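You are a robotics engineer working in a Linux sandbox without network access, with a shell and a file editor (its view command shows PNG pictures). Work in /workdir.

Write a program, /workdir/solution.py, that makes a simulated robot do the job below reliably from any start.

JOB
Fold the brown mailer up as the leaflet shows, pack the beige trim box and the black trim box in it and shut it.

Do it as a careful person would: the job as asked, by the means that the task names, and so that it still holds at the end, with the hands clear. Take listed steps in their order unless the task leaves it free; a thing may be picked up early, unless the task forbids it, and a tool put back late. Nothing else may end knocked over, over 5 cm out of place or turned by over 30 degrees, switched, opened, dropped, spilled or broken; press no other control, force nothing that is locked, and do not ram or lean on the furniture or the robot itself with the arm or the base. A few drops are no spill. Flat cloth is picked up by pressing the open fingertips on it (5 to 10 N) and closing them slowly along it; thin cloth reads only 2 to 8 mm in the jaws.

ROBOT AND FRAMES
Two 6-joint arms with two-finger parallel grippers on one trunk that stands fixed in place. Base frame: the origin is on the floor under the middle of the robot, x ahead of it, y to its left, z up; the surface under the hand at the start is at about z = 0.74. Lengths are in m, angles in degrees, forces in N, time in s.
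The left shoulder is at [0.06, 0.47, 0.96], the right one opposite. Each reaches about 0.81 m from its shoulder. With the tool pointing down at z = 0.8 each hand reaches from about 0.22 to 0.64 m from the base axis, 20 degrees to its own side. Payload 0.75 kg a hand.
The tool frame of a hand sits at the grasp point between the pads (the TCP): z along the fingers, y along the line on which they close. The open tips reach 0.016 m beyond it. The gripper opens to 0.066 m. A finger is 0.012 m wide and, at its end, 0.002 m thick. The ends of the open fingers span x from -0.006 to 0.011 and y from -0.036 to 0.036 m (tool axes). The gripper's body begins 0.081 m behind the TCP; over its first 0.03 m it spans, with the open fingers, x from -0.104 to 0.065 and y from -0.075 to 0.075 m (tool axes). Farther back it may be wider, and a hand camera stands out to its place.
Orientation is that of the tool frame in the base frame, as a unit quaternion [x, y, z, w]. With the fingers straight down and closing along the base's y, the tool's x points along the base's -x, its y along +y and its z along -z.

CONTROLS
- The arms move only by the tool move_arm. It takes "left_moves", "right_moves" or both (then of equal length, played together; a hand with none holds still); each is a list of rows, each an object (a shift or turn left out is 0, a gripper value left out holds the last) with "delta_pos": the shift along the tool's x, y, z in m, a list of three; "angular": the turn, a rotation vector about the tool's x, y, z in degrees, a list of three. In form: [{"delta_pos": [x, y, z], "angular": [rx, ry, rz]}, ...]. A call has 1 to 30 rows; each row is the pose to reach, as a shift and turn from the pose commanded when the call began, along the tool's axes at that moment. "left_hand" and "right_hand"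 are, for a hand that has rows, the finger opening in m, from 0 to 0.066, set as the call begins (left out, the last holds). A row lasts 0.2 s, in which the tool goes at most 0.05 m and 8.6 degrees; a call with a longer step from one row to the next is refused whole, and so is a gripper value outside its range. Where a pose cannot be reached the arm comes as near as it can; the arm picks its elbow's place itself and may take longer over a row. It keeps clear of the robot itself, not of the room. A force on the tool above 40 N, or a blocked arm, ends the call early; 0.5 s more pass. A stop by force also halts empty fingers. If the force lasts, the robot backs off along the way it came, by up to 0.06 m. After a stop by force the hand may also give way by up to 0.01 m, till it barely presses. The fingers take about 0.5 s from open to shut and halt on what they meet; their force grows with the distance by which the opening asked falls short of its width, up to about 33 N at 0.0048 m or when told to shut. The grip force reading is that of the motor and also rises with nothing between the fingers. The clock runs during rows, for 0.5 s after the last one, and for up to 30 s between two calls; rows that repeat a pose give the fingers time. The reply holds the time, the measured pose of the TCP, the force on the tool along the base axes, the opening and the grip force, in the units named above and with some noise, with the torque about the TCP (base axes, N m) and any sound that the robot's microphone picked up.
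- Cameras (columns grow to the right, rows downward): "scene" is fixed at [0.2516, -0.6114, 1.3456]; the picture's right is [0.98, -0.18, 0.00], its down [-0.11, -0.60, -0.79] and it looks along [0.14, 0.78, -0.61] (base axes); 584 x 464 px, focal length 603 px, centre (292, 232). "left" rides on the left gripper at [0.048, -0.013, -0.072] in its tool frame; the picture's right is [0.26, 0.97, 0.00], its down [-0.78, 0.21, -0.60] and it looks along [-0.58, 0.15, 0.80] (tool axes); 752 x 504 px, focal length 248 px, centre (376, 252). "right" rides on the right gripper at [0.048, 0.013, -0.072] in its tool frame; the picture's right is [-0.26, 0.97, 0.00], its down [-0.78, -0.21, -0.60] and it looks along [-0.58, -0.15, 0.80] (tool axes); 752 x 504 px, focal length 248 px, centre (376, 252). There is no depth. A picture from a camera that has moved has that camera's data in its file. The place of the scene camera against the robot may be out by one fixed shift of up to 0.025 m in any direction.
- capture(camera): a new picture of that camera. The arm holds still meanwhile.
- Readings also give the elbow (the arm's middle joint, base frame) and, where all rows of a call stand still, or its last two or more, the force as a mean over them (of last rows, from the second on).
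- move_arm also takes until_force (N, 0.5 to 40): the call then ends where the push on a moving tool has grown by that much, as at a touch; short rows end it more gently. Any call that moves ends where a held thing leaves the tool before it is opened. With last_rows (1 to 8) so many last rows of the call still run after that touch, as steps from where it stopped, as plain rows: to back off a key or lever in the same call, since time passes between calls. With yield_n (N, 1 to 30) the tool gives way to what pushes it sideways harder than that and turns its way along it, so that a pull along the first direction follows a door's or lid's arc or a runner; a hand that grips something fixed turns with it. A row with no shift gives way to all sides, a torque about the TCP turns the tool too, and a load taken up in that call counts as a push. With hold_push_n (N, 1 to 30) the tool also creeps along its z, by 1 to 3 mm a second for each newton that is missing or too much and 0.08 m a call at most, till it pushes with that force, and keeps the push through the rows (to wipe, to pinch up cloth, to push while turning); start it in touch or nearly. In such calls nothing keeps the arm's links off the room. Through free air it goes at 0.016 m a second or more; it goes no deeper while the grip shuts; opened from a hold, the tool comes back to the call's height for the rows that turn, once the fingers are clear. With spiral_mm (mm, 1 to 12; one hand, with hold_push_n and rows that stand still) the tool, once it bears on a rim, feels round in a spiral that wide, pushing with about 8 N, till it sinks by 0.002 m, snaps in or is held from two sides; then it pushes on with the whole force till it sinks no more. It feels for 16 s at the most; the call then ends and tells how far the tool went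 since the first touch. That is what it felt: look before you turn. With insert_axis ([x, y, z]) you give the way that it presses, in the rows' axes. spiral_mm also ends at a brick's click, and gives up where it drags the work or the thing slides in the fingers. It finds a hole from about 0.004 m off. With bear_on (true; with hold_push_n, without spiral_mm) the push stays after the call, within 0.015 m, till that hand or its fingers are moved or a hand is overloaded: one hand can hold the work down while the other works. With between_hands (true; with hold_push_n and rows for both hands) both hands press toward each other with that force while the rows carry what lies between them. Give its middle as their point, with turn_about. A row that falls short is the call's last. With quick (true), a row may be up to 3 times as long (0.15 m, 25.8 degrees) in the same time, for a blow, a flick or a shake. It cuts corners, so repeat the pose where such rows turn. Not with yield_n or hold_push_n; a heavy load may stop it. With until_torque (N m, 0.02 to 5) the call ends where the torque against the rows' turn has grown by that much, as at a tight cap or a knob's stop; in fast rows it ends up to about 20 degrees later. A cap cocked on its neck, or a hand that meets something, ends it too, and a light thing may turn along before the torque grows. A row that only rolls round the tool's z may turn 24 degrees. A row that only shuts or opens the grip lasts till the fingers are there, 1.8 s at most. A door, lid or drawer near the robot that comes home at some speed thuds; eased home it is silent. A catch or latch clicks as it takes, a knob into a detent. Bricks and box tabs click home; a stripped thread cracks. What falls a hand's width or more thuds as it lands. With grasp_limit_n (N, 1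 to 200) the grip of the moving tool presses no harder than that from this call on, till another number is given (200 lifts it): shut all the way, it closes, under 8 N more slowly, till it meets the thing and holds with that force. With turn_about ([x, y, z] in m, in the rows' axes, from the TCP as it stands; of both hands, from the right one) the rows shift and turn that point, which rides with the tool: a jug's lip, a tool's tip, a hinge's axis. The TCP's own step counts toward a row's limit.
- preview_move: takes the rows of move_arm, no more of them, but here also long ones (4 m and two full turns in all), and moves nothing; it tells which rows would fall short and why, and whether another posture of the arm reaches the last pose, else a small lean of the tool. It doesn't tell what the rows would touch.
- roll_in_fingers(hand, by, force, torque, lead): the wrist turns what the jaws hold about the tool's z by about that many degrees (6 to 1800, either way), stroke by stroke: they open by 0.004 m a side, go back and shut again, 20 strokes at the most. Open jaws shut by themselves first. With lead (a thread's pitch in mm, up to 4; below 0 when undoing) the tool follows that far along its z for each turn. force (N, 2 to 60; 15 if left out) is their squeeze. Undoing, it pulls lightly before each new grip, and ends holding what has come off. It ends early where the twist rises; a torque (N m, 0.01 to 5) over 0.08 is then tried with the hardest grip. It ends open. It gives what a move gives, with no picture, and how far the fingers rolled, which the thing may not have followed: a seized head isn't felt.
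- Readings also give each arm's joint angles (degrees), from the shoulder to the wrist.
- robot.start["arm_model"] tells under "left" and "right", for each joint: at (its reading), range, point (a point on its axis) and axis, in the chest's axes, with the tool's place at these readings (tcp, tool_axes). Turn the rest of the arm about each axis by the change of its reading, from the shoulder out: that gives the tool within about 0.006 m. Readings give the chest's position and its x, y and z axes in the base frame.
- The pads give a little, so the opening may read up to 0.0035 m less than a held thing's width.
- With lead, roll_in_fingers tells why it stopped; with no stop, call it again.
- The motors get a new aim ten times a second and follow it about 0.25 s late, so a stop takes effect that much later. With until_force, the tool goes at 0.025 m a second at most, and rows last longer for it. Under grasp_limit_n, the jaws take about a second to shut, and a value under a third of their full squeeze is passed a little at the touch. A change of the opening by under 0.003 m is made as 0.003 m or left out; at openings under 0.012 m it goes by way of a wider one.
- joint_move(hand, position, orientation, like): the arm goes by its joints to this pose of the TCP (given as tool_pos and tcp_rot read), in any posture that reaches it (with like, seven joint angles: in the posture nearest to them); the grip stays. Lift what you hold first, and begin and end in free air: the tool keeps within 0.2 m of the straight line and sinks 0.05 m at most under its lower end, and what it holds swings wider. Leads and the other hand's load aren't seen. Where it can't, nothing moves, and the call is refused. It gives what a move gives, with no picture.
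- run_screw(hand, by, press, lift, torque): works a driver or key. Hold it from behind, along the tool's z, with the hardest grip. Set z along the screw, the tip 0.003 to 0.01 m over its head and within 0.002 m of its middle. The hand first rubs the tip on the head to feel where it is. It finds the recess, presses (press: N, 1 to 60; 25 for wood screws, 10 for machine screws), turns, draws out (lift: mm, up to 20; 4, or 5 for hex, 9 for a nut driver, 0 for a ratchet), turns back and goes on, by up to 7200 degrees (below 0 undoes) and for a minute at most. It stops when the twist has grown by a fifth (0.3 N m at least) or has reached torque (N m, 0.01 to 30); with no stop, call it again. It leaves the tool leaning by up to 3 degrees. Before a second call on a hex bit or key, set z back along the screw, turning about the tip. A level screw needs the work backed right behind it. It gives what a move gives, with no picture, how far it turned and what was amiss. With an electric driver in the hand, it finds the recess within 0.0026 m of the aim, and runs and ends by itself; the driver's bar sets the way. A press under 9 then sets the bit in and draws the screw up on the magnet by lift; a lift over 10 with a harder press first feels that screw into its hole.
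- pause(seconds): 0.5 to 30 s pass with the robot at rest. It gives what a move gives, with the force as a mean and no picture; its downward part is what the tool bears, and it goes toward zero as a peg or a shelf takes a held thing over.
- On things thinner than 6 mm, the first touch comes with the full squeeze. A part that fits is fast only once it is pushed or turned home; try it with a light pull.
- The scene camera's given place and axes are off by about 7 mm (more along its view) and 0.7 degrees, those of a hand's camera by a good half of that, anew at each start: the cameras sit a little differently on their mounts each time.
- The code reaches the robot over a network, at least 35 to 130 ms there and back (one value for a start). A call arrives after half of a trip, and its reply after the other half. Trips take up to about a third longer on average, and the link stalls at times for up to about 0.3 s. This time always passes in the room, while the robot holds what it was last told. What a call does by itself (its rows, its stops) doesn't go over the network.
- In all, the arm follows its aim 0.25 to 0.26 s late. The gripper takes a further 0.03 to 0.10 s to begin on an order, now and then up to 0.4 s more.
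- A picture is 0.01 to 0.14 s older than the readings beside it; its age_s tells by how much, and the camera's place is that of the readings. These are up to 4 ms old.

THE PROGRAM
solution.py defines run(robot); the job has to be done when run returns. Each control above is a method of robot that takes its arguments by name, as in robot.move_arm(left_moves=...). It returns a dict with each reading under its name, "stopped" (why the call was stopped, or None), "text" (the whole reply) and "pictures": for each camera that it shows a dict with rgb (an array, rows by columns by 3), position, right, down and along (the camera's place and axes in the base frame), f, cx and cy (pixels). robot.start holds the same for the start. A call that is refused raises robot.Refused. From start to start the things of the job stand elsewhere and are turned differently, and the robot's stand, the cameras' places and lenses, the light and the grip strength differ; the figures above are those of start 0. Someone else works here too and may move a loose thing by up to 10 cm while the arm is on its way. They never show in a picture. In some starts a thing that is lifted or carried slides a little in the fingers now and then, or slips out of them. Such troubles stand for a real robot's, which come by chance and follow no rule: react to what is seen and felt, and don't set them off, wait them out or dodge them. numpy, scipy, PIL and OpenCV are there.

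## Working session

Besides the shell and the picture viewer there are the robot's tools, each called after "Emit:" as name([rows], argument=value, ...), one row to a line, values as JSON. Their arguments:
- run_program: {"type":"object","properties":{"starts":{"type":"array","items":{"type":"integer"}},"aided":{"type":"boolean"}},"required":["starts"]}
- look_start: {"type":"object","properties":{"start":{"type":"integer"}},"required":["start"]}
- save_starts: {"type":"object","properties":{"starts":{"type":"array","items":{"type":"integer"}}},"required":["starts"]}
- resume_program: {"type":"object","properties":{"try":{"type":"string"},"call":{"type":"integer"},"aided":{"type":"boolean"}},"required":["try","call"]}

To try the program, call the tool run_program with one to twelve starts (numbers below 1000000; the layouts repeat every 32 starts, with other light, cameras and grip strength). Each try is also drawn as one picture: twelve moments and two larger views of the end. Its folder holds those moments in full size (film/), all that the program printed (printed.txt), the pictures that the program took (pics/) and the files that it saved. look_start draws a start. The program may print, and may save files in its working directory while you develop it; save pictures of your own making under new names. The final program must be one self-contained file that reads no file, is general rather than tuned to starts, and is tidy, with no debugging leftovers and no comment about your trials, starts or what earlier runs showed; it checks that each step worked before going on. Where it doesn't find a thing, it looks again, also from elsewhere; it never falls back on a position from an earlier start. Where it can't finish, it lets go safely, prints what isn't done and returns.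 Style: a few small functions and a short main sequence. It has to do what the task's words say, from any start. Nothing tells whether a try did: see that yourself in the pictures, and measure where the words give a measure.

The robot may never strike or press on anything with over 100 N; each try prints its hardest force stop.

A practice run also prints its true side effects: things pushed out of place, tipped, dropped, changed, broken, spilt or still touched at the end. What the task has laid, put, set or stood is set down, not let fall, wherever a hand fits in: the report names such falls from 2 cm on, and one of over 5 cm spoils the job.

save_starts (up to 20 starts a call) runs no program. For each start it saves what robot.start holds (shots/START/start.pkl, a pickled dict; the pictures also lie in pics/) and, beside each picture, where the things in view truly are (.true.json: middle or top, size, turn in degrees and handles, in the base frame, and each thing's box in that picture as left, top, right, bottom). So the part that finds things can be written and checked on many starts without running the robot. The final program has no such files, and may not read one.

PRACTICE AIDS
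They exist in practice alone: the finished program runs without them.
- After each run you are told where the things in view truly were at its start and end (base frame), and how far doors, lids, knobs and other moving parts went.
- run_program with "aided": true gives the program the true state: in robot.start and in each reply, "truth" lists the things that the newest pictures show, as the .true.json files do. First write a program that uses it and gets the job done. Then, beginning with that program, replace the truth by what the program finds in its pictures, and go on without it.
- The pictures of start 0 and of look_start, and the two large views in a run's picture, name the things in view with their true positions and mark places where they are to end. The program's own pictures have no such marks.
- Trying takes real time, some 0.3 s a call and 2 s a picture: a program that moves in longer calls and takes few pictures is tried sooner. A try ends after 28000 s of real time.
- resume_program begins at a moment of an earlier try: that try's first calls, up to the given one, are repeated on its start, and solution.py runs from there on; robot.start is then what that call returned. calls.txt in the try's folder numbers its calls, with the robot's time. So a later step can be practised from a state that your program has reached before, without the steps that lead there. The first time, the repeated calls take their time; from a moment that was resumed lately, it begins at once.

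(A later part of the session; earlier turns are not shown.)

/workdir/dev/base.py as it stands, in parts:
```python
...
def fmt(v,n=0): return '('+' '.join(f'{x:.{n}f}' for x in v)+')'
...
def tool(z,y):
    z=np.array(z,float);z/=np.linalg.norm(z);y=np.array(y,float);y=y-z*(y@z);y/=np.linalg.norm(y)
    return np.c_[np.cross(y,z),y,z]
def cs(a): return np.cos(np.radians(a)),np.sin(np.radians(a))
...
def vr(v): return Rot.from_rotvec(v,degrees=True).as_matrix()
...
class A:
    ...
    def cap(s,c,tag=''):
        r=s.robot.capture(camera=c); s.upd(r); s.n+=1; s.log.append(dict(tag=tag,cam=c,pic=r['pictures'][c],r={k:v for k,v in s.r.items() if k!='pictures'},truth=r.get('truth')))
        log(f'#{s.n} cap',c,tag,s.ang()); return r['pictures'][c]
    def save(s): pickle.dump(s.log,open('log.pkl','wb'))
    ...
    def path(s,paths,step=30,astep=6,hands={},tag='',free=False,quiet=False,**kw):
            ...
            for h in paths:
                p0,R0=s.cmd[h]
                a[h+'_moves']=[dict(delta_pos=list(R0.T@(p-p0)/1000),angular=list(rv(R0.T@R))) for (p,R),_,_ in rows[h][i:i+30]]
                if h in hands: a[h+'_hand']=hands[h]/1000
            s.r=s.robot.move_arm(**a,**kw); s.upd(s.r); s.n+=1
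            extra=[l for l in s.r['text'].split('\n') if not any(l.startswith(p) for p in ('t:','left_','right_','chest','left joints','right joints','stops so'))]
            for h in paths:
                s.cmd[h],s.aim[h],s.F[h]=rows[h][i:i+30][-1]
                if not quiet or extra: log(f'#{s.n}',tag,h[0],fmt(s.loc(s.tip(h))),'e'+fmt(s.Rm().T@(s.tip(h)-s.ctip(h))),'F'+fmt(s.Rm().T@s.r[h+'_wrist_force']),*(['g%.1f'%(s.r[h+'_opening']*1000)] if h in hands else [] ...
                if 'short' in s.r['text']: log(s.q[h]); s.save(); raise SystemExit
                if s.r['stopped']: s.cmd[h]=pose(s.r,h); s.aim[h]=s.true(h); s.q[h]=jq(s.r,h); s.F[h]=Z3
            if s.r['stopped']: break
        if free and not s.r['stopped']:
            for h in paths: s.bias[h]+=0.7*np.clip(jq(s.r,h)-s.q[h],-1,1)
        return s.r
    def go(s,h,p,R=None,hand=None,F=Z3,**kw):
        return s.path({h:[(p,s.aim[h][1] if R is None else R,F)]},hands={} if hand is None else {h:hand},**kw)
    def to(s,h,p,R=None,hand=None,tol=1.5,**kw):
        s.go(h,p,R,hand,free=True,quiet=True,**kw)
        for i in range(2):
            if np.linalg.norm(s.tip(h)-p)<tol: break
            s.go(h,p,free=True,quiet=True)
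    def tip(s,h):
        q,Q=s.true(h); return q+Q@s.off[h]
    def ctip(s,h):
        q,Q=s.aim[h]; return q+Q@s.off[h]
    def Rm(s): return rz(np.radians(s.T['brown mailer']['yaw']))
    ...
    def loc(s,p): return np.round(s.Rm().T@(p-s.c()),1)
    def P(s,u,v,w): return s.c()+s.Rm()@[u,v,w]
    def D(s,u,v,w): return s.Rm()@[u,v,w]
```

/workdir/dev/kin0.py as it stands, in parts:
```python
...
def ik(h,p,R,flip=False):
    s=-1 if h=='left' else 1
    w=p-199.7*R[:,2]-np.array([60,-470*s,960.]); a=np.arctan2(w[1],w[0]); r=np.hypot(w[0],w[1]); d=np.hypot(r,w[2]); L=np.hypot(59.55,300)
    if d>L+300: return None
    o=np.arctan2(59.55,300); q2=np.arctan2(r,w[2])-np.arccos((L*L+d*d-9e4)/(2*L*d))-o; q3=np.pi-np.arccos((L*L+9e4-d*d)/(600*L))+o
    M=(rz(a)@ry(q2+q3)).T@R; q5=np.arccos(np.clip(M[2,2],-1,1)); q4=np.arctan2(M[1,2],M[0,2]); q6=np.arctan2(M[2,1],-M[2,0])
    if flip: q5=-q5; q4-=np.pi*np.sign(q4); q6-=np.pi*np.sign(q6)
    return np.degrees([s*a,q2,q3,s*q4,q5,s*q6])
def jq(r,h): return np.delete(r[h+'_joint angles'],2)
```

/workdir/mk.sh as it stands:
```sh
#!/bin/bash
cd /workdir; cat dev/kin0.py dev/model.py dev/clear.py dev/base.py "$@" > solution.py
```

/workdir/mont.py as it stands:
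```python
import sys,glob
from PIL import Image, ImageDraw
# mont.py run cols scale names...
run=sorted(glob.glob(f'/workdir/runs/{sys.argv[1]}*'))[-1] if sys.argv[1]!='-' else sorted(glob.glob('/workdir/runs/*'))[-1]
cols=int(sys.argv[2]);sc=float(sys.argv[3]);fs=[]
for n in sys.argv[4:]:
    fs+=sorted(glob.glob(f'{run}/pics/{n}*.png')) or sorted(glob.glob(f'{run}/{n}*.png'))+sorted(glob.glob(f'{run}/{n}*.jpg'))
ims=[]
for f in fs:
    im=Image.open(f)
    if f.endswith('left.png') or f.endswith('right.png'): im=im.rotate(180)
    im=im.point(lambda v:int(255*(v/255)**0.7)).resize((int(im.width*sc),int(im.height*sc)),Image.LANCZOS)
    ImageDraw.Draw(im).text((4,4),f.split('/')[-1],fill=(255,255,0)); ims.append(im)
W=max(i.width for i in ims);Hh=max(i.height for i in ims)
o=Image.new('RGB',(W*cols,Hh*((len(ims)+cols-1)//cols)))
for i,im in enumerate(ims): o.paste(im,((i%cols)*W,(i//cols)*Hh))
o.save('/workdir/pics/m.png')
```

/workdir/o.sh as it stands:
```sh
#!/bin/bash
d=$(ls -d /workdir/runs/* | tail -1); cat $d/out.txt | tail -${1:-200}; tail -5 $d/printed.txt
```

Emit:
run_program(starts=[18], aided=true)

```text
start 18: the program ran to its end; ended at 45 s after 29 calls; force stops 0; side effects: none; picture: runs/020_start18/film.png
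truly, at the start (base frame, m): brown mailer middle [0.35, 0.003, 0.741], turned -99.0 degrees; trim box middle [0.355, -0.294, 0.75], turned -82.0 degrees; brown mailer inside top [0.354, 0.003, 0.743], turned -99.0 degrees; trim box middle [0.471, -0.305, 0.75], turned 148.0 degrees; brown mailer front wall middle [0.265, 0.017, 0.741], turned to 0.0 degrees (shut 90.0, open 0.0); brown mailer back wall middle [0.434, -0.01, 0.741], turned to -0.0 degrees (shut 90.0, open 0.0); brown mailer left outer wall middle [0.368, 0.122, 0.741], turned to -0.0 degrees (shut 90.0, open 0.0); brown mailer right outer wall middle [0.331, -0.115, 0.741], turned to -0.0 degrees (shut 90.0, open 0.0); brown mailer left front ear middle [0.283, 0.124, 0.741], turned to -0.0 degrees (shut 90.0, open 0.0); brown mailer left back ear middle [0.449, 0.098, 0.741], turned to 0.0 degrees (shut 90.0, open 0.0); brown mailer right front ear middle [0.25, -0.091, 0.741], turned to -0.0 degrees (shut 90.0, open 0.0); brown mailer right back ear middle [0.416, -0.117, 0.741], turned to 0.0 degrees (shut 90.0, open 0.0); brown mailer left wall top middle [0.373, 0.156, 0.741], turned to 0.0 degrees (shut 90.0, open 0.0); brown mailer right wall top middle [0.326, -0.15, 0.741], turned to 0.0 degrees (shut 90.0, open 0.0); brown mailer lid middle [0.517, -0.023, 0.741], turned to -0.0 degrees (shut 90.0, open 0.0); brown mailer left inner wall middle [0.379, 0.19, 0.741], turned to 0.0 degrees (shut 90.0, open 0.0)
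truly, at the end (base frame, m): brown mailer middle [0.383, 0.017, 0.742], turned -101.0 degrees; trim box middle [0.355, -0.294, 0.75], turned -82.0 degrees; brown mailer inside top [0.387, 0.016, 0.743], turned -101.0 degrees; trim box middle [0.471, -0.305, 0.75], turned 148.0 degrees; brown mailer left wall top middle [0.412, 0.169, 0.742], turned to 0.0 degrees (shut 90.0, open 0.0); brown mailer left outer wall middle [0.405, 0.135, 0.742], turned to 0.0 degrees (shut 90.0, open 0.0); brown mailer left inner wall middle [0.418, 0.202, 0.742], turned to -0.0 degrees (shut 90.0, open 0.0); brown mailer left back ear middle [0.486, 0.108, 0.742], turned to 0.0 degrees (shut 90.0, open 0.0); brown mailer right front ear middle [0.28, -0.075, 0.742], turned to 0.0 degrees (shut 90.0, open 0.0); brown mailer front wall middle [0.299, 0.032, 0.742], turned to 0.4 degrees (shut 90.0, open 0.0); brown mailer right outer wall middle [0.361, -0.101, 0.742], turned to 0.0 degrees (shut 90.0, open 0.0); brown mailer right wall top middle [0.354, -0.136, 0.742], turned to -0.0 degrees (shut 90.0, open 0.0); brown mailer left front ear middle [0.32, 0.139, 0.742], turned to 0.0 degrees (shut 90.0, open 0.0); brown mailer right inner wall middle [0.348, -0.169, 0.742], turned to -0.0 degrees (shut 90.0, open 0.0); brown mailer right back ear middle [0.445, -0.106, 0.742], turned to 0.0 degrees (shut 90.0, open 0.0); brown mailer left lid wing middle [0.568, 0.084, 0.742], turned to 0.0 degrees (shut 90.0, open 0.0)
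truly, parts that move: brown mailer front wall turns from 90 (shut) to 0 (open) degrees: 0 at the start, 0 to 0.4 on the way, 0.4 at the end; brown mailer back wall turns from 90 (shut) to 0 (open) degrees: -0 at the start, -0 to -0 on the way, -0 at the end; brown mailer left outer wall turns from 90 (shut) to 0 (open) degrees: -0 at the start, -0 to 0.1 on the way, 0 at the end; brown mailer right outer wall turns from 90 (shut) to 0 (open) degrees: -0 at the start, -0 to -0 on the way, 0 at the end; brown mailer left front ear turns from 90 (shut) to 0 (open) degrees: -0 at the start, -0 to -0 on the way, 0 at the end; brown mailer left back ear turns from 90 (shut) to 0 (open) degrees: 0 at the start, 0 to 0 on the way, 0 at the end; brown mailer right front ear turns from 90 (shut) to 0 (open) degrees: -0 at the start, -0 to -0 on the way, 0 at the end; brown mailer right back ear turns from 90 (shut) to 0 (open) degrees: 0 at the start, 0 to 0 on the way, 0 at the end
```

```bash
cd /workdir; ./o.sh | cut -c1-220
```

```text
#1  l (-28 -7 103) e(2 -2 3) F(1 1 4) g0.0 M=350,3,741/-99 | 
#1  r (74 -112 97) e(4 3 -3) F(7 -1 1) g66.0  | 
#6  l (-28 -5 3) e(1 0 2) F(-2 -3 4)  | 
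#7  l (-29 -4 3) e(0 0 -0) F(0 0 4) M=349,4,741/-99 | 
#8  l (-32 3 2) e(-1 -0 -1) F(-2 -9 8) M=384,4,741/-103 | 
#9  l (-33 4 2) e(-2 1 -0) F(5 4 21) M=385,6,741/-103 | 
#14  r (26 -122 0) e(1 2 0) F(-1 0 3)  | r.rail/trunk:24 l.rail/r.rail:10 l.rail/r.f-:27
#15  r (35 -80 39) e(11 17 -9) F(-1 -1 -5) M=388,8,741/-101 | l.rail/r.rail:29 l.rail/r.f-:16 l.body/r.d405:30
#16 cap right  
#17  r (43 -118 13) e(-2 1 1) F(0 -0 3)  | 
#18  r (45 -98 22) e(0 -1 -3) F(0 -1 -5)  | l.rail/r.f-:29
#19  r (46 -80 39) e(1 -1 -4) F(-1 -0 -5)  | l.rail/r.f-:29
#20  r (44 -54 51) e(-1 -0 1) F(9 -3 1)  | l.rail/r.f-:27
#21  r (44 -30 46) e(-1 -1 3) F(9 -4 1)  | l.rail/r.f-:27
#22 cap right  
#23  l (-138 34 97) e(5 -3 -3) F(3 9 -3) M=383,17,742/-101 | 
#24  r (42 -9 20) e(-3 -2 2) F(8 -4 3)  | 
#25 pause 5 
#26 cap scene  
#27  r (45 -66 45) e(-0 1 -3) F(-10 3 -4)  | 
#28  r (58 -75 97) e(-2 -0 -3) F(-10 2 -3)  | 
#29 cap scene  
```

```bash
cd /workdir; python3 mont.py - 3 0.9 film/03 film/04 film/05 016; grep -n . runs/020*/calls.txt | sed -n 12,17p; cat runs/008*/out.txt | cut -c1-200 | tail -22
```

```text
12:12 17.8 s move_arm
13:13 18.8 s move_arm
14:14 20.2 s move_arm
15:15 22.3 s move_arm
16:16 22.4 s capture
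17:17 24.1 s move_arm
 r [226.3   0.1  11.8] err [ 0.3  0.1 -0.2] F [ 0. -0. -4.] q5 17  M=352,0,741 -99 t0
    dq [-0.04  0.05 -0.08 -0.4   0.13  0.14] dir [-0.77 -1.   -1.   -1.   -0.09  1.  ] bias [-0.    0.97  0.44  0.5   0.06 -0.57]
 r [223.8   1.8   1.3] err [-2.2  1.8  2.3] F [ 2. -2.  5.] q5 16  M=352,0,741 -99 t0
  cap right   M=352,0,741 -99 t0
 r [219.2   0.7   0.8] err [-0.   1.8  1.8] F [ 4. -2.  3.] q5 15  M=353,-1,741 -99 t0
 r [217.6   1.2   0.3] err [3.6 1.2 1.3] F [ 9. -5.  7.] q5 16  M=353,-1,741 -99 t0
 r [217.2  -0.9   0. ] err [8.1 3.6 1. ] F [15. -7. 14.] q5 16  M=354,0,741 -98 t0
  cap right   M=354,0,741 -98 t0
 r [218.7   0.7   1.3] err [ 9.8  0.5 -2.9] F [ 8. -2.  0.] q5 16 row=0.4 M=354,1,741 -98 t0
 r [218.3   0.1   2.4] err [10.5  1.  -6. ] F [ 8. -2. -5.] q5 17 row=0.8 M=355,1,741 -98 t0
 r [218.3   0.2   6.7] err [10.9  0.2 -5.8] F [ 8. -2. -6.] q5 17 riw=0.9 row=1.7 rwt=1.1 M=355,1,741 -98 t0
 r [217.2   1.6  16.6] err [11.   1.6 -4.2] F [ 7. -1. -5.] q5 18 riw=6.1 row=1.3 rwt=6.1 M=355,1,741 -98 t0
 r [208.6   1.2  39.1] err [ 7.7  2.2 -1.9] F [ 6. -1. -3.] q5 21 riw=14.8 row=2.7 rwt=15.6 M=356,1,741 -98 t0
 r [193.3   0.3  59.7] err [ 1.4  0.3 -0.3] F [ 1.  0. -5.] q5 24 riw=-1.6 rwt=5.0 M=356,1,741 -98 t0
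 r [173.8   0.2  84.5] err [ 1.   0.2 -0.4] F [-2.  2. -4.] q5 28 riw=-1.6 rwt=5.0 M=356,1,741 -98 t0
  cap right  riw=-1.6 rwt=5.0 M=356,1,741 -98 t0
  cap scene  riw=-1.6 rwt=5.0 M=356,1,741 -98 t0
 r [206.9  -0.2  22.4] err [ 0.7 -0.2  1.6] F [ 1. -1.  1.] q5 18 riw=-1.6 rwt=5.0 M=356,1,741 -98 t0
pause 2 [-58.3   1.5   4. ] [207.4  -0.4  21.7] riw=-1.6 rwt=5.0 M=356,1,741 -98 t0
pause 10 [-59.3   1.3   4. ] [207.1  -0.3  21. ] riw=-1.6 rwt=5.0 M=356,0,741 -98 t0
  cap scene  riw=-1.6 rwt=5.0 M=356,0,741 -98 t0
  cap right  riw=-1.6 rwt=5.0 M=356,0,741 -98 t0
```

View /workdir/pics/m.png

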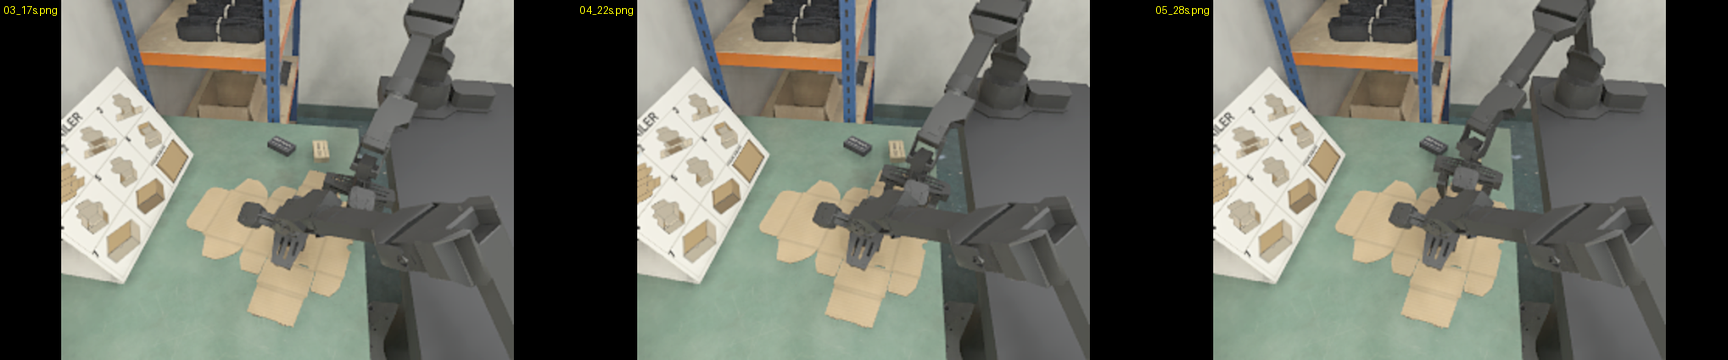

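```bash
cd /workdir; cat > dev/e7.py <<'E'
def run(robot):
    a=A(robot); P,D=a.P,a.D
    RL=tool(D(0.45,-0.2,-1),D(-1,0,0)); RR=tool(D(-0.05,0.15,-1),D(0,-1,-0.15))
    a.off['right']=np.array([2.5,33,16])
    a.path({'left':[(P(-10,15,100),RL)],'right':[(P(70,-115,100),RR)]},hands={'left':0.0,'right':66},free=True)
    a.to('left',P(-10,15,40));a.to('left',P(-10,15,12)); a.go('left',P(-10,15,1),step=3); a.go('left',P(-10,15,3),F=[0,0,-5])
    a.go('left',a.ctip('left')+[45,0,0],step=10,F=[2,0,-5]); a.go('left',a.tip('left'),F=[0,0,-22])
    def at(th,r,N=0,u=45): c,s=cs(th); return P(u,-54.1-r*c,r*s),RR,D(0,c*N,-s*N)
    for N in (4,7,10):
        a.to('right',P(25,-124,30));a.to('right',P(25,-124,10)); a.go('right',P(25,-124,-1),step=3)
        a.path({'right':[at(0,62.4,0,25),at(0,62.4,N,25)]},tag=f'N={N}'); a.cap('right')
        for t in (2,4,7,12,20):
            a.path({'right':[at(t,62.4,N,25)]},tag=f't={t} {a.A["front"]}')
            if a.loc(a.tip('right'))[1]>-108: break
        a.cap('right')
        a.go('right',a.tip('right'))
    a.save()
E
./mk.sh dev/e7.py
```

```text
(no output)
```

Emit:
run_program(starts=[18], aided=true)

```text
start 18: the program ran to its end; ended at 47 s after 42 calls; force stops 0; side effects: ml box is still touched; picture: runs/021_start18/film.png
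truly, at the start (base frame, m): brown mailer middle [0.35, 0.003, 0.741], turned -99.0 degrees; trim box middle [0.355, -0.294, 0.75], turned -82.0 degrees; brown mailer inside top [0.354, 0.003, 0.743], turned -99.0 degrees; trim box middle [0.471, -0.305, 0.75], turned 148.0 degrees; brown mailer front wall middle [0.265, 0.017, 0.741], turned to 0.0 degrees (shut 90.0, open 0.0); brown mailer back wall middle [0.434, -0.01, 0.741], turned to -0.0 degrees (shut 90.0, open 0.0); brown mailer left outer wall middle [0.368, 0.122, 0.741], turned to -0.0 degrees (shut 90.0, open 0.0); brown mailer right outer wall middle [0.331, -0.115, 0.741], turned to -0.0 degrees (shut 90.0, open 0.0); brown mailer left front ear middle [0.283, 0.124, 0.741], turned to -0.0 degrees (shut 90.0, open 0.0); brown mailer left back ear middle [0.449, 0.098, 0.741], turned to 0.0 degrees (shut 90.0, open 0.0); brown mailer right front ear middle [0.25, -0.091, 0.741], turned to -0.0 degrees (shut 90.0, open 0.0); brown mailer right back ear middle [0.416, -0.117, 0.741], turned to 0.0 degrees (shut 90.0, open 0.0); brown mailer left wall top middle [0.373, 0.156, 0.741], turned to 0.0 degrees (shut 90.0, open 0.0); brown mailer right wall top middle [0.326, -0.15, 0.741], turned to 0.0 degrees (shut 90.0, open 0.0); brown mailer lid middle [0.517, -0.023, 0.741], turned to -0.0 degrees (shut 90.0, open 0.0); brown mailer left inner wall middle [0.379, 0.19, 0.741], turned to 0.0 degrees (shut 90.0, open 0.0)
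truly, at the end (base frame, m): brown mailer middle [0.401, 0.008, 0.741], turned -95.0 degrees; trim box middle [0.355, -0.294, 0.75], turned -82.0 degrees; brown mailer inside top [0.405, 0.007, 0.743], turned -95.0 degrees; trim box middle [0.471, -0.305, 0.75], turned 148.0 degrees; brown mailer back wall middle [0.486, 0.0, 0.742], turned to 0.0 degrees (shut 90.0, open 0.0); brown mailer right outer wall middle [0.39, -0.112, 0.742], turned to 0.3 degrees (shut 90.0, open 0.0); brown mailer front wall middle [0.316, 0.016, 0.742], turned to 0.0 degrees (shut 90.0, open 0.0); brown mailer left outer wall middle [0.412, 0.127, 0.742], turned to 0.1 degrees (shut 90.0, open 0.0); brown mailer right front ear middle [0.307, -0.093, 0.742], turned to 0.1 degrees (shut 90.0, open 0.0); brown mailer left back ear middle [0.494, 0.108, 0.742], turned to 0.1 degrees (shut 90.0, open 0.0); brown mailer right wall top middle [0.386, -0.146, 0.742], turned to 0.1 degrees (shut 90.0, open 0.0); brown mailer right back ear middle [0.474, -0.108, 0.742], turned to 0.1 degrees (shut 90.0, open 0.0); brown mailer left wall top middle [0.415, 0.162, 0.742], turned to -0.1 degrees (shut 90.0, open 0.0); brown mailer left front ear middle [0.327, 0.124, 0.742], turned to 0.4 degrees (shut 90.0, open 0.0); brown mailer right inner wall middle [0.383, -0.181, 0.742], turned to 0.1 degrees (shut 90.0, open 0.0); brown mailer lid middle [0.569, -0.008, 0.742], turned to -0.0 degrees (shut 90.0, open 0.0)
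truly, parts that move: brown mailer front wall turns from 90 (shut) to 0 (open) degrees: 0 at the start, 0 to 0 on the way, 0 at the end; brown mailer back wall turns from 90 (shut) to 0 (open) degrees: -0 at the start, -0 to -0 on the way, 0 at the end; brown mailer left outer wall turns from 90 (shut) to 0 (open) degrees: -0 at the start, -0 to 0.1 on the way, 0.1 at the end; brown mailer right outer wall turns from 90 (shut) to 0 (open) degrees: -0 at the start, -0 to 0.3 on the way, 0.3 at the end; brown mailer left front ear turns from 90 (shut) to 0 (open) degrees: -0 at the start, -0 to 0.4 on the way, 0.4 at the end; brown mailer left back ear turns from 90 (shut) to 0 (open) degrees: 0 at the start, 0 to 0.1 on the way, 0.1 at the end; brown mailer right front ear turns from 90 (shut) to 0 (open) degrees: -0 at the start, -0 to 0.1 on the way, 0.1 at the end; brown mailer right back ear turns from 90 (shut) to 0 (open) degrees: 0 at the start, 0 to 0.1 on the way, 0.1 at the end
```

```bash
cd /workdir; ./o.sh | cut -c1-220
```

```text
#1  l (-9 14 101) e(1 -1 1) F(0 1 4) g0.0 M=350,3,741/-99 | 
#1  r (72 -113 97) e(2 2 -3) F(8 -1 0) g66.0  | 
#4  l (-10 18 3) e(0 3 2) F(0 -1 3)  | 
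#5  l (-10 18 2) e(-1 3 -1) F(1 0 10) M=350,4,741/-99 | 
#6  l (-13 25 2) e(-1 0 -1) F(-4 -13 11) M=385,3,741/-100 | 
#7  l (-12 25 2) e(-1 1 0) F(7 1 30) M=386,4,741/-100 | 
#13  r (24 -123 -0) e(-0 1 1) F(8 -1 2)  | l.cam/r.rail:22 l.cam/r.f-:29
#14 N=4 r (32 -82 2) e(7 34 3) F(8 -2 2)  | r.f+/front:-0 l.rail/r.rail:5 l.rail/r.f-:21 l.cam/r.rail:29 l.cam/r.f-:27 l.f-/r.f-:25
#15 cap right  
#16 t=2 0.0 r (32 -83 3) e(7 33 1) F(3 -2 -2)  | r.f+/front:0 l.rail/r.rail:5 l.rail/r.f-:21 l.cam/r.rail:29 l.cam/r.f-:27 l.f-/r.f-:25
#17 cap right  
#18  r (30 -85 5) e(-2 -2 2) F(7 -3 3)  | r.f+/front:2 l.rail/r.rail:2 l.rail/r.f-:18 l.cam/r.rail:28 l.cam/r.f-:26 l.f-/r.rail:30 l.f-/r.f-:23
#25  r (25 -124 -0) e(-0 -0 1) F(8 -1 3)  | l.cam/r.rail:22
#26 N=7 r (36 -65 4) e(11 52 4) F(12 -6 2)  | r.f+/front:1 l.rail/r.rail:1 l.rail/r.f-:7 l.cam/r.d405:25 l.f-/r.f-:24
#27 cap right  
#28 t=2 0.0 r (37 -64 5) e(12 52 3) F(3 -4 -2)  | r.f+/front:2 l.rail/r.rail:1 l.rail/r.f-:7 l.cam/r.d405:25 l.f-/r.f-:24
#29 cap right  
#30  r (32 -74 8) e(-4 -9 3) F(10 -5 4)  | l.rail/r.rail:1 l.rail/r.f-:7 l.cam/r.rail:29 l.cam/r.d405:26 l.cam/r.f-:27 l.f-/r.rail:29 l.f-/r.f-:20
#37  r (24 -124 -1) e(-1 0 0) F(1 0 4)  | l.cam/r.rail:22
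#38 N=10 r (52 -42 6) e(32 91 6) F(7 -1 2) M=401,8,741/-95 | l.rail/r.rail:4 l.rail/r.body:22 l.rail/r.d405:21 l.rail/r.f-:9 l.body/r.d405:28 l.cam/r.d405:10
#39 cap right  
#40 t=2 0.0 r (54 -36 7) e(29 81 5) F(4 -3 -1)  | l.rail/r.rail:6 l.rail/r.body:15 l.rail/r.d405:15 l.rail/r.f-:10 l.body/r.d405:21 l.cam/r.d405:9
#41 cap right  
#42  r (52 -35 9) e(-1 1 2) F(8 -5 2)  | l.rail/r.rail:4 l.rail/r.body:3 l.rail/r.d405:4 l.rail/r.f-:11 l.body/r.d405:6 l.cam/r.d405:10
```

```bash
cd /workdir; python3 - <<'E'
s=open('dev/base.py').read()
s=s.replace("""'F'+fmt(s.Rm().T@s.r[h+'_wrist_force']),*(['g%.1f'%(s.r[h+'_opening']*1000)] if h in hands else [])""","""'F'+fmt(s.Rm().T@s.r[h+'_wrist_force']),'W%.1f'%s.waist(h),*(['g%.1f'%(s.r[h+'_opening']*1000)] if h in hands or 1<s.r[h+'_opening']*1000<65.5 else [])""")
s=s.replace("    def tip(s,h):","""    def waist(s,h):
        q=ik(h,*s.cmd[h])[0]; p=s.tip(h)-[60,470 if h=='left' else -470,0]
        return 43*np.radians(q-jq(s.r,h)[0])/np.hypot(*p[:2])*1000
    def tip(s,h):""")
s=s.replace("    def ctip(s,h):","""    def point(s,h,o): s.off[h]=np.array(o,float)
    def ctip(s,h):""")
open('dev/base.py','w').write(s)
E
cat > dev/e8.py <<'E'
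def pinch_up(a,h,edge,e,sg,press=15,grip=7,top=35,lean=0):
    """edge (u,v), outward direction e; sg: sign of the tool's y at the outer finger"""
    P,D=a.P,a.D; e3=D(*e,0); ax=np.cross(e3,[0,0,1])
    R0=vr(ax*lean*0)@tool([0,0,-1],sg*e3); R0=vr(-ax*2.3)@R0
    a.point(h,[2.5,-sg*17,16]); at=P(*edge,0)+e3*(5-50)
    a.to(h,at+[0,0,30],R0,66); a.to(h,at+[0,0,10]); a.go(h,at,step=3)
    a.go(h,at+[0,0,2],F=[0,0,-press],tag='press')
    a.go(h,a.ctip(h),F=[0,0,-press],hand=0,grasp_limit_n=grip,tag='shut'); a.go(h,a.ctip(h),F=[0,0,-press],tag='shut'); a.cap(h)
    g=a.r[h+'_opening']*1000; a.point(h,[2.5,-sg*g/2,16]); b=a.ctip(h)
    for t in (4,10,20,top): a.go(h,b,vr(ax*t)@R0,F=[0,0,-press],tag=f't{t}')
    a.cap(h)
    a.go(h,b,F=[0,0,-2],hand=66,tag='open'); a.go(h,b+[0,0,40],R0)
def run(robot):
    a=A(robot); P,D=a.P,a.D
    RL=tool(D(0.45,-0.2,-1),D(-1,0,0)); RR=tool(D(0,0,-1),D(0,-1,0))
    a.path({'left':[(P(-10,15,100),RL)]},hands={'left':0.0},free=True)
    a.to('left',P(-10,15,40));a.to('left',P(-10,15,12)); a.go('left',P(-10,15,1),step=3); a.go('left',P(-10,15,3),F=[0,0,-8])
    for k in range(4): a.go('left',a.ctip('left')+[12,0,0],step=10,F=[0,0,-8])
    a.go('left',a.tip('left')+[0,0,30]); a.go('left',P(-200,0,100))
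    a.go('right',P(60,-70,80),RR)
    pinch_up(a,'right',(40,-116.5),(0,-1),1)
    a.save()
E
./mk.sh dev/e8.py
```

```text
(no output)
```

Emit:
run_program(starts=[18], aided=true)

```text
start 18: the program ran to its end; ended at 42 s after 30 calls; force stops 0; side effects: none; picture: runs/022_start18/film.png
truly, at the start (base frame, m): brown mailer middle [0.35, 0.003, 0.741], turned -99.0 degrees; trim box middle [0.355, -0.294, 0.75], turned -82.0 degrees; brown mailer inside top [0.354, 0.003, 0.743], turned -99.0 degrees; trim box middle [0.471, -0.305, 0.75], turned 148.0 degrees; brown mailer front wall middle [0.265, 0.017, 0.741], turned to 0.0 degrees (shut 90.0, open 0.0); brown mailer back wall middle [0.434, -0.01, 0.741], turned to -0.0 degrees (shut 90.0, open 0.0); brown mailer left outer wall middle [0.368, 0.122, 0.741], turned to -0.0 degrees (shut 90.0, open 0.0); brown mailer right outer wall middle [0.331, -0.115, 0.741], turned to -0.0 degrees (shut 90.0, open 0.0); brown mailer left front ear middle [0.283, 0.124, 0.741], turned to -0.0 degrees (shut 90.0, open 0.0); brown mailer left back ear middle [0.449, 0.098, 0.741], turned to 0.0 degrees (shut 90.0, open 0.0); brown mailer right front ear middle [0.25, -0.091, 0.741], turned to -0.0 degrees (shut 90.0, open 0.0); brown mailer right back ear middle [0.416, -0.117, 0.741], turned to 0.0 degrees (shut 90.0, open 0.0); brown mailer left wall top middle [0.373, 0.156, 0.741], turned to 0.0 degrees (shut 90.0, open 0.0); brown mailer right wall top middle [0.326, -0.15, 0.741], turned to 0.0 degrees (shut 90.0, open 0.0); brown mailer lid middle [0.517, -0.023, 0.741], turned to -0.0 degrees (shut 90.0, open 0.0); brown mailer left inner wall middle [0.379, 0.19, 0.741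], turned to 0.0 degrees (shut 90.0, open 0.0)
truly, at the end (base frame, m): brown mailer middle [0.387, 0.001, 0.742], turned -98.0 degrees; trim box middle [0.355, -0.294, 0.75], turned -82.0 degrees; brown mailer inside top [0.391, 0.001, 0.743], turned -98.0 degrees; trim box middle [0.471, -0.305, 0.75], turned 148.0 degrees; brown mailer front wall middle [0.303, 0.013, 0.742], turned to 0.0 degrees (shut 90.0, open 0.0); brown mailer right front ear middle [0.289, -0.095, 0.742], turned to 0.0 degrees (shut 90.0, open 0.0); brown mailer left inner wall middle [0.412, 0.189, 0.742], turned to 0.0 degrees (shut 90.0, open 0.0); brown mailer left wall top middle [0.408, 0.155, 0.742], turned to 0.0 degrees (shut 90.0, open 0.0); brown mailer right outer wall middle [0.371, -0.118, 0.742], turned to 0.0 degrees (shut 90.0, open 0.0); brown mailer left outer wall middle [0.403, 0.12, 0.742], turned to 0.1 degrees (shut 90.0, open 0.0); brown mailer left front ear middle [0.318, 0.12, 0.742], turned to 0.0 degrees (shut 90.0, open 0.0); brown mailer right wall top middle [0.367, -0.152, 0.742], turned to -0.0 degrees (shut 90.0, open 0.0); brown mailer left back ear middle [0.485, 0.098, 0.742], turned to 0.0 degrees (shut 90.0, open 0.0); brown mailer right inner wall middle [0.362, -0.186, 0.742], turned to -0.0 degrees (shut 90.0, open 0.0); brown mailer back wall middle [0.472, -0.01, 0.742], turned to -0.0 degrees (shut 90.0, open 0.0); brown mailer right back ear middle [0.456, -0.118, 0.742], turned to 0.0 degrees (shut 90.0, open 0.0)
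truly, parts that move: brown mailer front wall turns from 90 (shut) to 0 (open) degrees: 0 at the start, 0 to 3.9 on the way, 0 at the end; brown mailer back wall turns from 90 (shut) to 0 (open) degrees: -0 at the start, -0 to -0 on the way, -0 at the end; brown mailer left outer wall turns from 90 (shut) to 0 (open) degrees: -0 at the start, -0 to 0.1 on the way, 0.1 at the end; brown mailer right outer wall turns from 90 (shut) to 0 (open) degrees: -0 at the start, -0 to -0 on the way, 0 at the end; brown mailer left front ear turns from 90 (shut) to 0 (open) degrees: -0 at the start, -0 to -0 on the way, 0 at the end; brown mailer left back ear turns from 90 (shut) to 0 (open) degrees: 0 at the start, 0 to 0 on the way, 0 at the end; brown mailer right front ear turns from 90 (shut) to 0 (open) degrees: -0 at the start, -0 to -0 on the way, 0 at the end; brown mailer right back ear turns from 90 (shut) to 0 (open) degrees: 0 at the start, 0 to 0 on the way, 0 at the end
```

```bash
cd /workdir; ./o.sh | cut -c1-220
```

```text
#1  l (-11 13 100) e(-1 -2 -0) F(-3 -4 2) W-0.1 g0.0 M=350,3,741/-99 | 
#4  l (-10 15 3) e(-0 -0 2) F(-8 -9 6) W-0.0  | 
#5  l (-10 15 3) e(-0 0 -0) F(2 -0 12) W-0.7  | 
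#6  l (-10 16 3) e(3 -9 0) F(-5 -11 15) W-2.0 M=352,2,741/-99 | 
#7  l (-11 17 2) e(5 -12 -1) F(-5 -12 14) W-2.5 M=360,-1,741/-99 | 
#8  l (-11 18 2) e(7 -12 -1) F(-5 -13 15) W-2.7 M=370,-3,741/-99 | 
#9  l (-11 19 3) e(9 -13 -0) F(-4 -13 15) W-2.9 M=380,-4,741/-99 | 
#10  l (-11 18 28) e(-3 -0 -5) F(7 11 -5) W0.3 M=381,-2,742/-99 | 
#11  l (-198 -2 98) e(2 -2 -2) F(3 9 -3) W-0.3  | 
#12  r (64 -68 78) e(4 2 -2) F(8 -4 2) W0.2  | 
#19  r (40 -72 0) e(-0 -1 0) F(4 -1 3) W0.5  | r.f-/front:-1
#20 press r (40 -72 -0) e(0 -1 -2) F(1 2 12) W0.8 M=380,-2,742/-99 | r.f-/front:-0
#21 shut r (39 -70 -0) e(0 0 -2) F(-6 4 13) W1.0 g61.2 M=379,-3,742/-99 | r.f+/front:-0 r.f-/front:-0
#22 shut r (39 -70 -0) e(0 0 -2) F(-6 3 14) W1.0 g61.2  | r.f+/front:-0 r.f-/front:-0
#23 cap right  
#24 t4 r (39 -56 0) e(0 0 -2) F(6 0 14) W0.7 g61.2 front=4 | r.f+/front:-1 r.f-/front:-0
#25 t10 r (40 -54 -0) e(1 2 -3) F(5 -1 13) W0.5 g58.5 front=0 | r.f-/front:0
#26 t20 r (40 -46 -2) e(1 8 -5) F(4 -2 10) W0.4 g39.2 M=377,-3,742/-99 | r.f-/front:-1
#27 t35 r (46 -36 -11) e(9 14 -14) F(7 -4 10) W-0.1 g14.5 M=372,-4,742/-99 | r.f-/front:-0
#28 cap right  
#29 open r (40 -61 4) e(-4 3 2) F(-2 2 -2) W-0.1 g66.0 M=387,2,742/-98 | r.f-/front:0
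#30  r (42 -66 40) e(-1 -2 -3) F(-10 3 -4) W0.4 M=387,1,742/-98 | 
```

```bash
cd /workdir; python3 - <<'E'
s=open('dev/e8.py').read()
s=s.replace("for t in (4,10,20,top): a.go(h,b,vr(ax*t)@R0,F=[0,0,-press],tag=f't{t}')","for t in (8,top): a.go(h,b,vr(ax*t)@R0,F=[0,0,-press],tag=f't{t}',astep=8)")
s=s.replace("    pinch_up(a,'right',(40,-116.5),(0,-1),1)\n","""    pinch_up(a,'right',(40,-116.5),(0,-1),1,press=24,grip=14)
    if a.A['front']<5: a.save(); return
    a.go('left',P(-50,-5,60));a.to('left',P(-50,-5,12)); a.go('left',P(-50,-5,1),step=3); a.go('left',P(-50,-5,3),F=[0,0,-20])
    RR=tool(D(-0.25,0.15,-1),D(0,-1,-0.15)); a.point('right',[2.5,33,16])
    def at(th,r,N=0,u=45): c,s=cs(th); return P(u,-54.1-r*c,r*s),RR,D(0,c*N,-s*N)
    a.path({'right':[at(25,85)]}); a.to('right',at(2,75)[0]); a.go('right',at(3,58)[0],step=6)
    for k in range(15,121,15): a.path({'right':[at(k,50)]},tag=str(k))
    for k in (105,90,75,60): a.path({'right':[at(k,50)]},tag=str(k))
""")
s=s.replace("for k in range(4): a.go('left',a.ctip('left')+[12,0,0],step=10,F=[0,0,-8])","a.go('left',a.ctip('left')+[48,0,0],step=10,F=[0,0,-8])")
open('dev/e8.py','w').write(s)
E
./mk.sh dev/e8.py
```

```text
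(no output)
```

Emit:
run_program(starts=[18], aided=true)

```text
start 18: the program ran to its end; ended at 39 s after 25 calls; force stops 0; side effects: none; picture: runs/023_start18/film.png
truly, at the start (base frame, m): brown mailer middle [0.35, 0.003, 0.741], turned -99.0 degrees; trim box middle [0.355, -0.294, 0.75], turned -82.0 degrees; brown mailer inside top [0.354, 0.003, 0.743], turned -99.0 degrees; trim box middle [0.471, -0.305, 0.75], turned 148.0 degrees; brown mailer front wall middle [0.265, 0.017, 0.741], turned to 0.0 degrees (shut 90.0, open 0.0); brown mailer back wall middle [0.434, -0.01, 0.741], turned to -0.0 degrees (shut 90.0, open 0.0); brown mailer left outer wall middle [0.368, 0.122, 0.741], turned to -0.0 degrees (shut 90.0, open 0.0); brown mailer right outer wall middle [0.331, -0.115, 0.741], turned to -0.0 degrees (shut 90.0, open 0.0); brown mailer left front ear middle [0.283, 0.124, 0.741], turned to -0.0 degrees (shut 90.0, open 0.0); brown mailer left back ear middle [0.449, 0.098, 0.741], turned to 0.0 degrees (shut 90.0, open 0.0); brown mailer right front ear middle [0.25, -0.091, 0.741], turned to -0.0 degrees (shut 90.0, open 0.0); brown mailer right back ear middle [0.416, -0.117, 0.741], turned to 0.0 degrees (shut 90.0, open 0.0); brown mailer left wall top middle [0.373, 0.156, 0.741], turned to 0.0 degrees (shut 90.0, open 0.0); brown mailer right wall top middle [0.326, -0.15, 0.741], turned to 0.0 degrees (shut 90.0, open 0.0); brown mailer lid middle [0.517, -0.023, 0.741], turned to -0.0 degrees (shut 90.0, open 0.0); brown mailer left inner wall middle [0.379, 0.19, 0.741], turned to 0.0 degrees (shut 90.0, open 0.0)
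truly, at the end (base frame, m): brown mailer middle [0.38, -0.002, 0.742], turned -100.0 degrees; trim box middle [0.355, -0.294, 0.75], turned -82.0 degrees; brown mailer inside top [0.384, -0.002, 0.743], turned -100.0 degrees; trim box middle [0.471, -0.305, 0.75], turned 148.0 degrees; brown mailer front wall middle [0.296, 0.014, 0.742], turned to 0.2 degrees (shut 90.0, open 0.0); brown mailer right front ear middle [0.278, -0.093, 0.742], turned to 0.1 degrees (shut 90.0, open 0.0); brown mailer left inner wall middle [0.414, 0.184, 0.742], turned to 0.0 degrees (shut 90.0, open 0.0); brown mailer left wall top middle [0.408, 0.151, 0.742], turned to 0.0 degrees (shut 90.0, open 0.0); brown mailer right outer wall middle [0.358, -0.12, 0.742], turned to 0.0 degrees (shut 90.0, open 0.0); brown mailer left outer wall middle [0.402, 0.116, 0.742], turned to 0.0 degrees (shut 90.0, open 0.0); brown mailer right wall top middle [0.352, -0.154, 0.742], turned to -0.0 degrees (shut 90.0, open 0.0); brown mailer left front ear middle [0.317, 0.12, 0.742], turned to 0.1 degrees (shut 90.0, open 0.0); brown mailer left back ear middle [0.482, 0.09, 0.742], turned to 0.0 degrees (shut 90.0, open 0.0); brown mailer right inner wall middle [0.346, -0.188, 0.742], turned to -0.0 degrees (shut 90.0, open 0.0); brown mailer back wall middle [0.464, -0.017, 0.742], turned to -0.0 degrees (shut 90.0, open 0.0); brown mailer right back ear middle [0.443, -0.124, 0.742], turned to 0.0 degrees (shut 90.0, open 0.0)
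truly, parts that move: brown mailer front wall turns from 90 (shut) to 0 (open) degrees: 0 at the start, 0 to 0.2 on the way, 0.2 at the end; brown mailer back wall turns from 90 (shut) to 0 (open) degrees: -0 at the start, -0 to -0 on the way, -0 at the end; brown mailer left outer wall turns from 90 (shut) to 0 (open) degrees: -0 at the start, -0 to 0.1 on the way, 0 at the end; brown mailer right outer wall turns from 90 (shut) to 0 (open) degrees: -0 at the start, -0 to 0.1 on the way, 0 at the end; brown mailer left front ear turns from 90 (shut) to 0 (open) degrees: -0 at the start, -0 to 0.1 on the way, 0.1 at the end; brown mailer left back ear turns from 90 (shut) to 0 (open) degrees: 0 at the start, 0 to 0 on the way, 0 at the end; brown mailer right front ear turns from 90 (shut) to 0 (open) degrees: -0 at the start, -0 to 0.1 on the way, 0.1 at the end; brown mailer right back ear turns from 90 (shut) to 0 (open) degrees: 0 at the start, 0 to 0 on the way, 0 at the end
```

```bash
cd /workdir; ./o.sh | cut -c1-200 | tail -n +8
```

```text
#16  r (36 -70 4) e(-4 1 4) F(-0 1 4) W0.6  | r.f+/front:2 r.f-/front:2
#17 press r (40 -73 -0) e(-0 -1 -2) F(-6 3 25) W1.0  | r.f-/front:0
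#18 shut r (39 -70 -0) e(0 0 -2) F(1 3 22) W1.5 g60.0 M=376,-1,742/-100 | r.f+/front:0 r.f-/front:0
#19 shut r (38 -71 0) e(-0 0 -2) F(1 3 24) W1.5 g60.0  | r.f+/front:1 r.f-/front:-0
#20 cap right  
#21 t8 r (40 -47 -1) e(2 7 -3) F(2 2 20) W1.7 g39.4 M=372,-1,742/-100 | r.f+/front:2 r.f-/front:-0
#22 t35 r (42 -31 -13) e(8 18 -15) F(-1 -3 18) W-1.0 M=367,-3,742/-99 | r.f+/front:-1 r.f-/front:-1
#23 cap right  
#24 open r (36 -60 6) e(-2 2 3) F(8 -4 1) W-0.1 g65.8 M=380,-2,742/-100 | r.f-/front:1
#25  r (39 -62 39) e(1 -0 -4) F(-10 3 -4) W0.6  | 
```

```bash
cd /workdir; cat > dev/e8.py <<'E'
def pinch_up(a,h,edge,e,sg,press=15,grip=7,top=35,lean=0):
    """edge (u,v), outward direction e; sg: sign of the tool's y at the outer finger"""
    P,D=a.P,a.D; e3=D(*e,0); ax=np.cross(e3,[0,0,1]); c,s=cs(lean)
    R0=tool(-s*ax-[0,0,c],sg*e3); R0=vr(-ax*2.3)@R0
    a.point(h,[2.5,-sg*17,16]); at=P(*edge,0)+e3*(5-50)
    a.to(h,at+[0,0,30],R0,66); a.to(h,at+[0,0,10]); a.go(h,at,step=3,quiet=True)
    a.go(h,at+[0,0,2],F=[0,0,-press],tag='press')
    a.path({h:[(a.ctip(h),R0,[0,0,-press])]*3},hands={h:0},grasp_limit_n=grip,tag='shut')
    g=a.r[h+'_opening']*1000; a.point(h,[2.5,-sg*g/2,16]); b=a.ctip(h)
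    a.go(h,b,vr(ax*top)@R0,F=[0,0,-press],tag=f'up',astep=8)
    a.cap(h)
    a.go(h,b,F=[0,0,-2],hand=66,tag='open'); a.go(h,b+[0,0,40],R0)
def run(robot):
    a=A(robot); P,D=a.P,a.D
    RL=tool(D(0.45,-0.2,-1),D(-1,0,0)); RR=tool(D(0,0,-1),D(0,-1,0))
    a.path({'left':[(P(-10,15,100),RL)]},hands={'left':0.0},free=True)
    a.to('left',P(-10,15,40));a.to('left',P(-10,15,12)); a.go('left',P(-10,15,1),step=3); a.go('left',P(-10,15,3),F=[0,0,-8])
    a.go('left',a.ctip('left')+[48,0,0],step=10,F=[0,0,-8])
    a.go('left',a.tip('left')+[0,0,30]); a.go('left',P(-200,0,100))
    a.go('right',P(100,-70,80),RR)
    pinch_up(a,'right',(133.5,-80),(1,0),-1,press=14,grip=6,top=40)
    if a.A['fearR']<5: a.save(); return
    a.go('left',P(-50,-5,60));a.to('left',P(-50,-5,12)); a.go('left',P(-50,-5,1),step=3); a.go('left',P(-50,-5,3),F=[0,0,-20])
    RR=tool(D(-0.0,0.4,-1),D(0,-1,-0.4)); a.point('right',[2.5,33,16])
    def at(th,r,N=0,u=45): c,s=cs(th); return P(u,-54.1-r*c,r*s),RR,D(0,c*N,-s*N)
    a.path({'right':[at(25,85,0,100)]}); a.to('right',at(6,68,0,100)[0]); a.go('right',at(-1,66,0,100)[0],step=3)
    a.path({'right':[at(0,58,1.5,100)]},step=3); a.cap('right')
    for t in (5,10,20,30,45): a.path({'right':[at(t,57,1.5,100)]},step=6)
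    a.cap('right')
    RR=tool(D(-0.25,0.15,-1),D(0,-1,-0.15))
    a.path({'right':[at(45,80,0,100),at(25,85)]}); a.to('right',at(2,75)[0]); a.go('right',at(3,58)[0],step=6)
    for k in range(15,121,15): a.path({'right':[at(k,50)]},tag=str(k))
    for k in (105,90,75,60): a.path({'right':[at(k,50)]},tag=str(k))
    a.save()
E
./mk.sh dev/e8.py
```

```text
(no output)
```

Emit:
run_program(starts=[18], aided=true)

```text
start 18: the program ran to its end; ended at 50 s after 27 calls; force stops 0; side effects: ml box is still touched; picture: runs/024_start18/film.png
truly, at the start (base frame, m): brown mailer middle [0.35, 0.003, 0.741], turned -99.0 degrees; trim box middle [0.355, -0.294, 0.75], turned -82.0 degrees; brown mailer inside top [0.354, 0.003, 0.743], turned -99.0 degrees; trim box middle [0.471, -0.305, 0.75], turned 148.0 degrees; brown mailer front wall middle [0.265, 0.017, 0.741], turned to 0.0 degrees (shut 90.0, open 0.0); brown mailer back wall middle [0.434, -0.01, 0.741], turned to -0.0 degrees (shut 90.0, open 0.0); brown mailer left outer wall middle [0.368, 0.122, 0.741], turned to -0.0 degrees (shut 90.0, open 0.0); brown mailer right outer wall middle [0.331, -0.115, 0.741], turned to -0.0 degrees (shut 90.0, open 0.0); brown mailer left front ear middle [0.283, 0.124, 0.741], turned to -0.0 degrees (shut 90.0, open 0.0); brown mailer left back ear middle [0.449, 0.098, 0.741], turned to 0.0 degrees (shut 90.0, open 0.0); brown mailer right front ear middle [0.25, -0.091, 0.741], turned to -0.0 degrees (shut 90.0, open 0.0); brown mailer right back ear middle [0.416, -0.117, 0.741], turned to 0.0 degrees (shut 90.0, open 0.0); brown mailer left wall top middle [0.373, 0.156, 0.741], turned to 0.0 degrees (shut 90.0, open 0.0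); brown mailer right wall top middle [0.326, -0.15, 0.741], turned to 0.0 degrees (shut 90.0, open 0.0); brown mailer lid middle [0.517, -0.023, 0.741], turned to -0.0 degrees (shut 90.0, open 0.0); brown mailer left inner wall middle [0.379, 0.19, 0.741], turned to 0.0 degrees (shut 90.0, open 0.0)
truly, at the end (base frame, m): brown mailer middle [0.381, 0.001, 0.741], turned -100.0 degrees; trim box middle [0.355, -0.294, 0.75], turned -82.0 degrees; brown mailer inside top [0.385, 0.0, 0.743], turned -100.0 degrees; trim box middle [0.471, -0.305, 0.75], turned 148.0 degrees; brown mailer right front ear middle [0.279, -0.09, 0.749], turned to 18.9 degrees (shut 90.0, open 0.0); brown mailer left outer wall middle [0.403, 0.119, 0.742], turned to 0.0 degrees (shut 90.0, open 0.0); brown mailer left front ear middle [0.318, 0.123, 0.742], turned to 0.0 degrees (shut 90.0, open 0.0); brown mailer left wall top middle [0.409, 0.153, 0.742], turned to 0.0 degrees (shut 90.0, open 0.0); brown mailer front wall middle [0.298, 0.016, 0.742], turned to 0.0 degrees (shut 90.0, open 0.0); brown mailer left back ear middle [0.484, 0.093, 0.742], turned to 0.0 degrees (shut 90.0, open 0.0); brown mailer back wall middle [0.466, -0.015, 0.741], turned to -0.0 degrees (shut 90.0, open 0.0); brown mailer right outer wall middle [0.36, -0.117, 0.742], turned to 0.0 degrees (shut 90.0, open 0.0); brown mailer right wall top middle [0.353, -0.151, 0.742], turned to -0.0 degrees (shut 90.0, open 0.0); brown mailer left inner wall middle [0.416, 0.187, 0.742], turned to 0.0 degrees (shut 90.0, open 0.0); brown mailer right inner wall middle [0.347, -0.185, 0.742], turned to -0.0 degrees (shut 90.0, open 0.0); brown mailer left lid wing middle [0.566, 0.069, 0.742], turned to 0.0 degrees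 (shut 90.0, open 0.0)
truly, parts that move: brown mailer front wall turns from 90 (shut) to 0 (open) degrees: 0 at the start, 0 to 0 on the way, 0 at the end; brown mailer back wall turns from 90 (shut) to 0 (open) degrees: -0 at the start, -0 to -0 on the way, -0 at the end; brown mailer left outer wall turns from 90 (shut) to 0 (open) degrees: -0 at the start, -0 to -0 on the way, 0 at the end; brown mailer right outer wall turns from 90 (shut) to 0 (open) degrees: -0 at the start, -0 to 0.1 on the way, 0 at the end; brown mailer left front ear turns from 90 (shut) to 0 (open) degrees: -0 at the start, -0 to -0 on the way, 0 at the end; brown mailer left back ear turns from 90 (shut) to 0 (open) degrees: 0 at the start, 0 to 0 on the way, 0 at the end; brown mailer right front ear turns from 90 (shut) to 0 (open) degrees: -0 at the start, -0 to 46.5 on the way, 18.9 at the end; brown mailer right back ear turns from 90 (shut) to 0 (open) degrees: 0 at the start, 0 to 0 on the way, 0 at the end
```

```bash
cd /workdir; ./o.sh | cut -c1-200 | tail -n +8
```

```text
#16 press r (90 -81 0) e(1 -1 -2) F(0 -1 13) W0.2  | r.f+/front:-1
#17 shut r (87 -81 0) e(1 -1 -2) F(-2 0 13) W-0.0 g59.7 M=378,-3,742/-100 | r.f+/front:-0 r.f-/fearR:-0
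#18 up r (73 -82 -0) e(-2 -1 -3) F(13 -3 20) W1.5 g55.2 fearR=46 M=380,-2,742/-100 | r.f+/front:-1 r.f-/fearR:-0
#19 cap right  
#20 open r (76 -83 3) e(-2 -1 0) F(-11 2 1) W0.7 g64.9 fearR=19 M=381,1,742/-100 | r.f+/front:-1
#21  r (77 -82 40) e(-1 -1 -3) F(-8 2 -4) W-0.2  | 
#22  l (-49 -6 60) e(1 -1 0) F(-6 -9 2) W0.1  | 
#25  l (-50 -7 3) e(0 -2 2) F(-6 -8 5) W0.0 M=381,1,741/-100 | 
#26  l (-50 -6 3) e(0 -1 -0) F(8 1 26) W-2.5  | 
#27  r (99 -127 33) e(-1 4 -3) F(-8 1 -3) W2.5 right hand out of reach, approached as far as the arm can: row 16 (row 16: the arm would meet the robot's body; short by 0.006 m and 7.0 degrees)  | r.ra
[ 75.2   29.66 103.11 -33.45  45.04  13.56]
```

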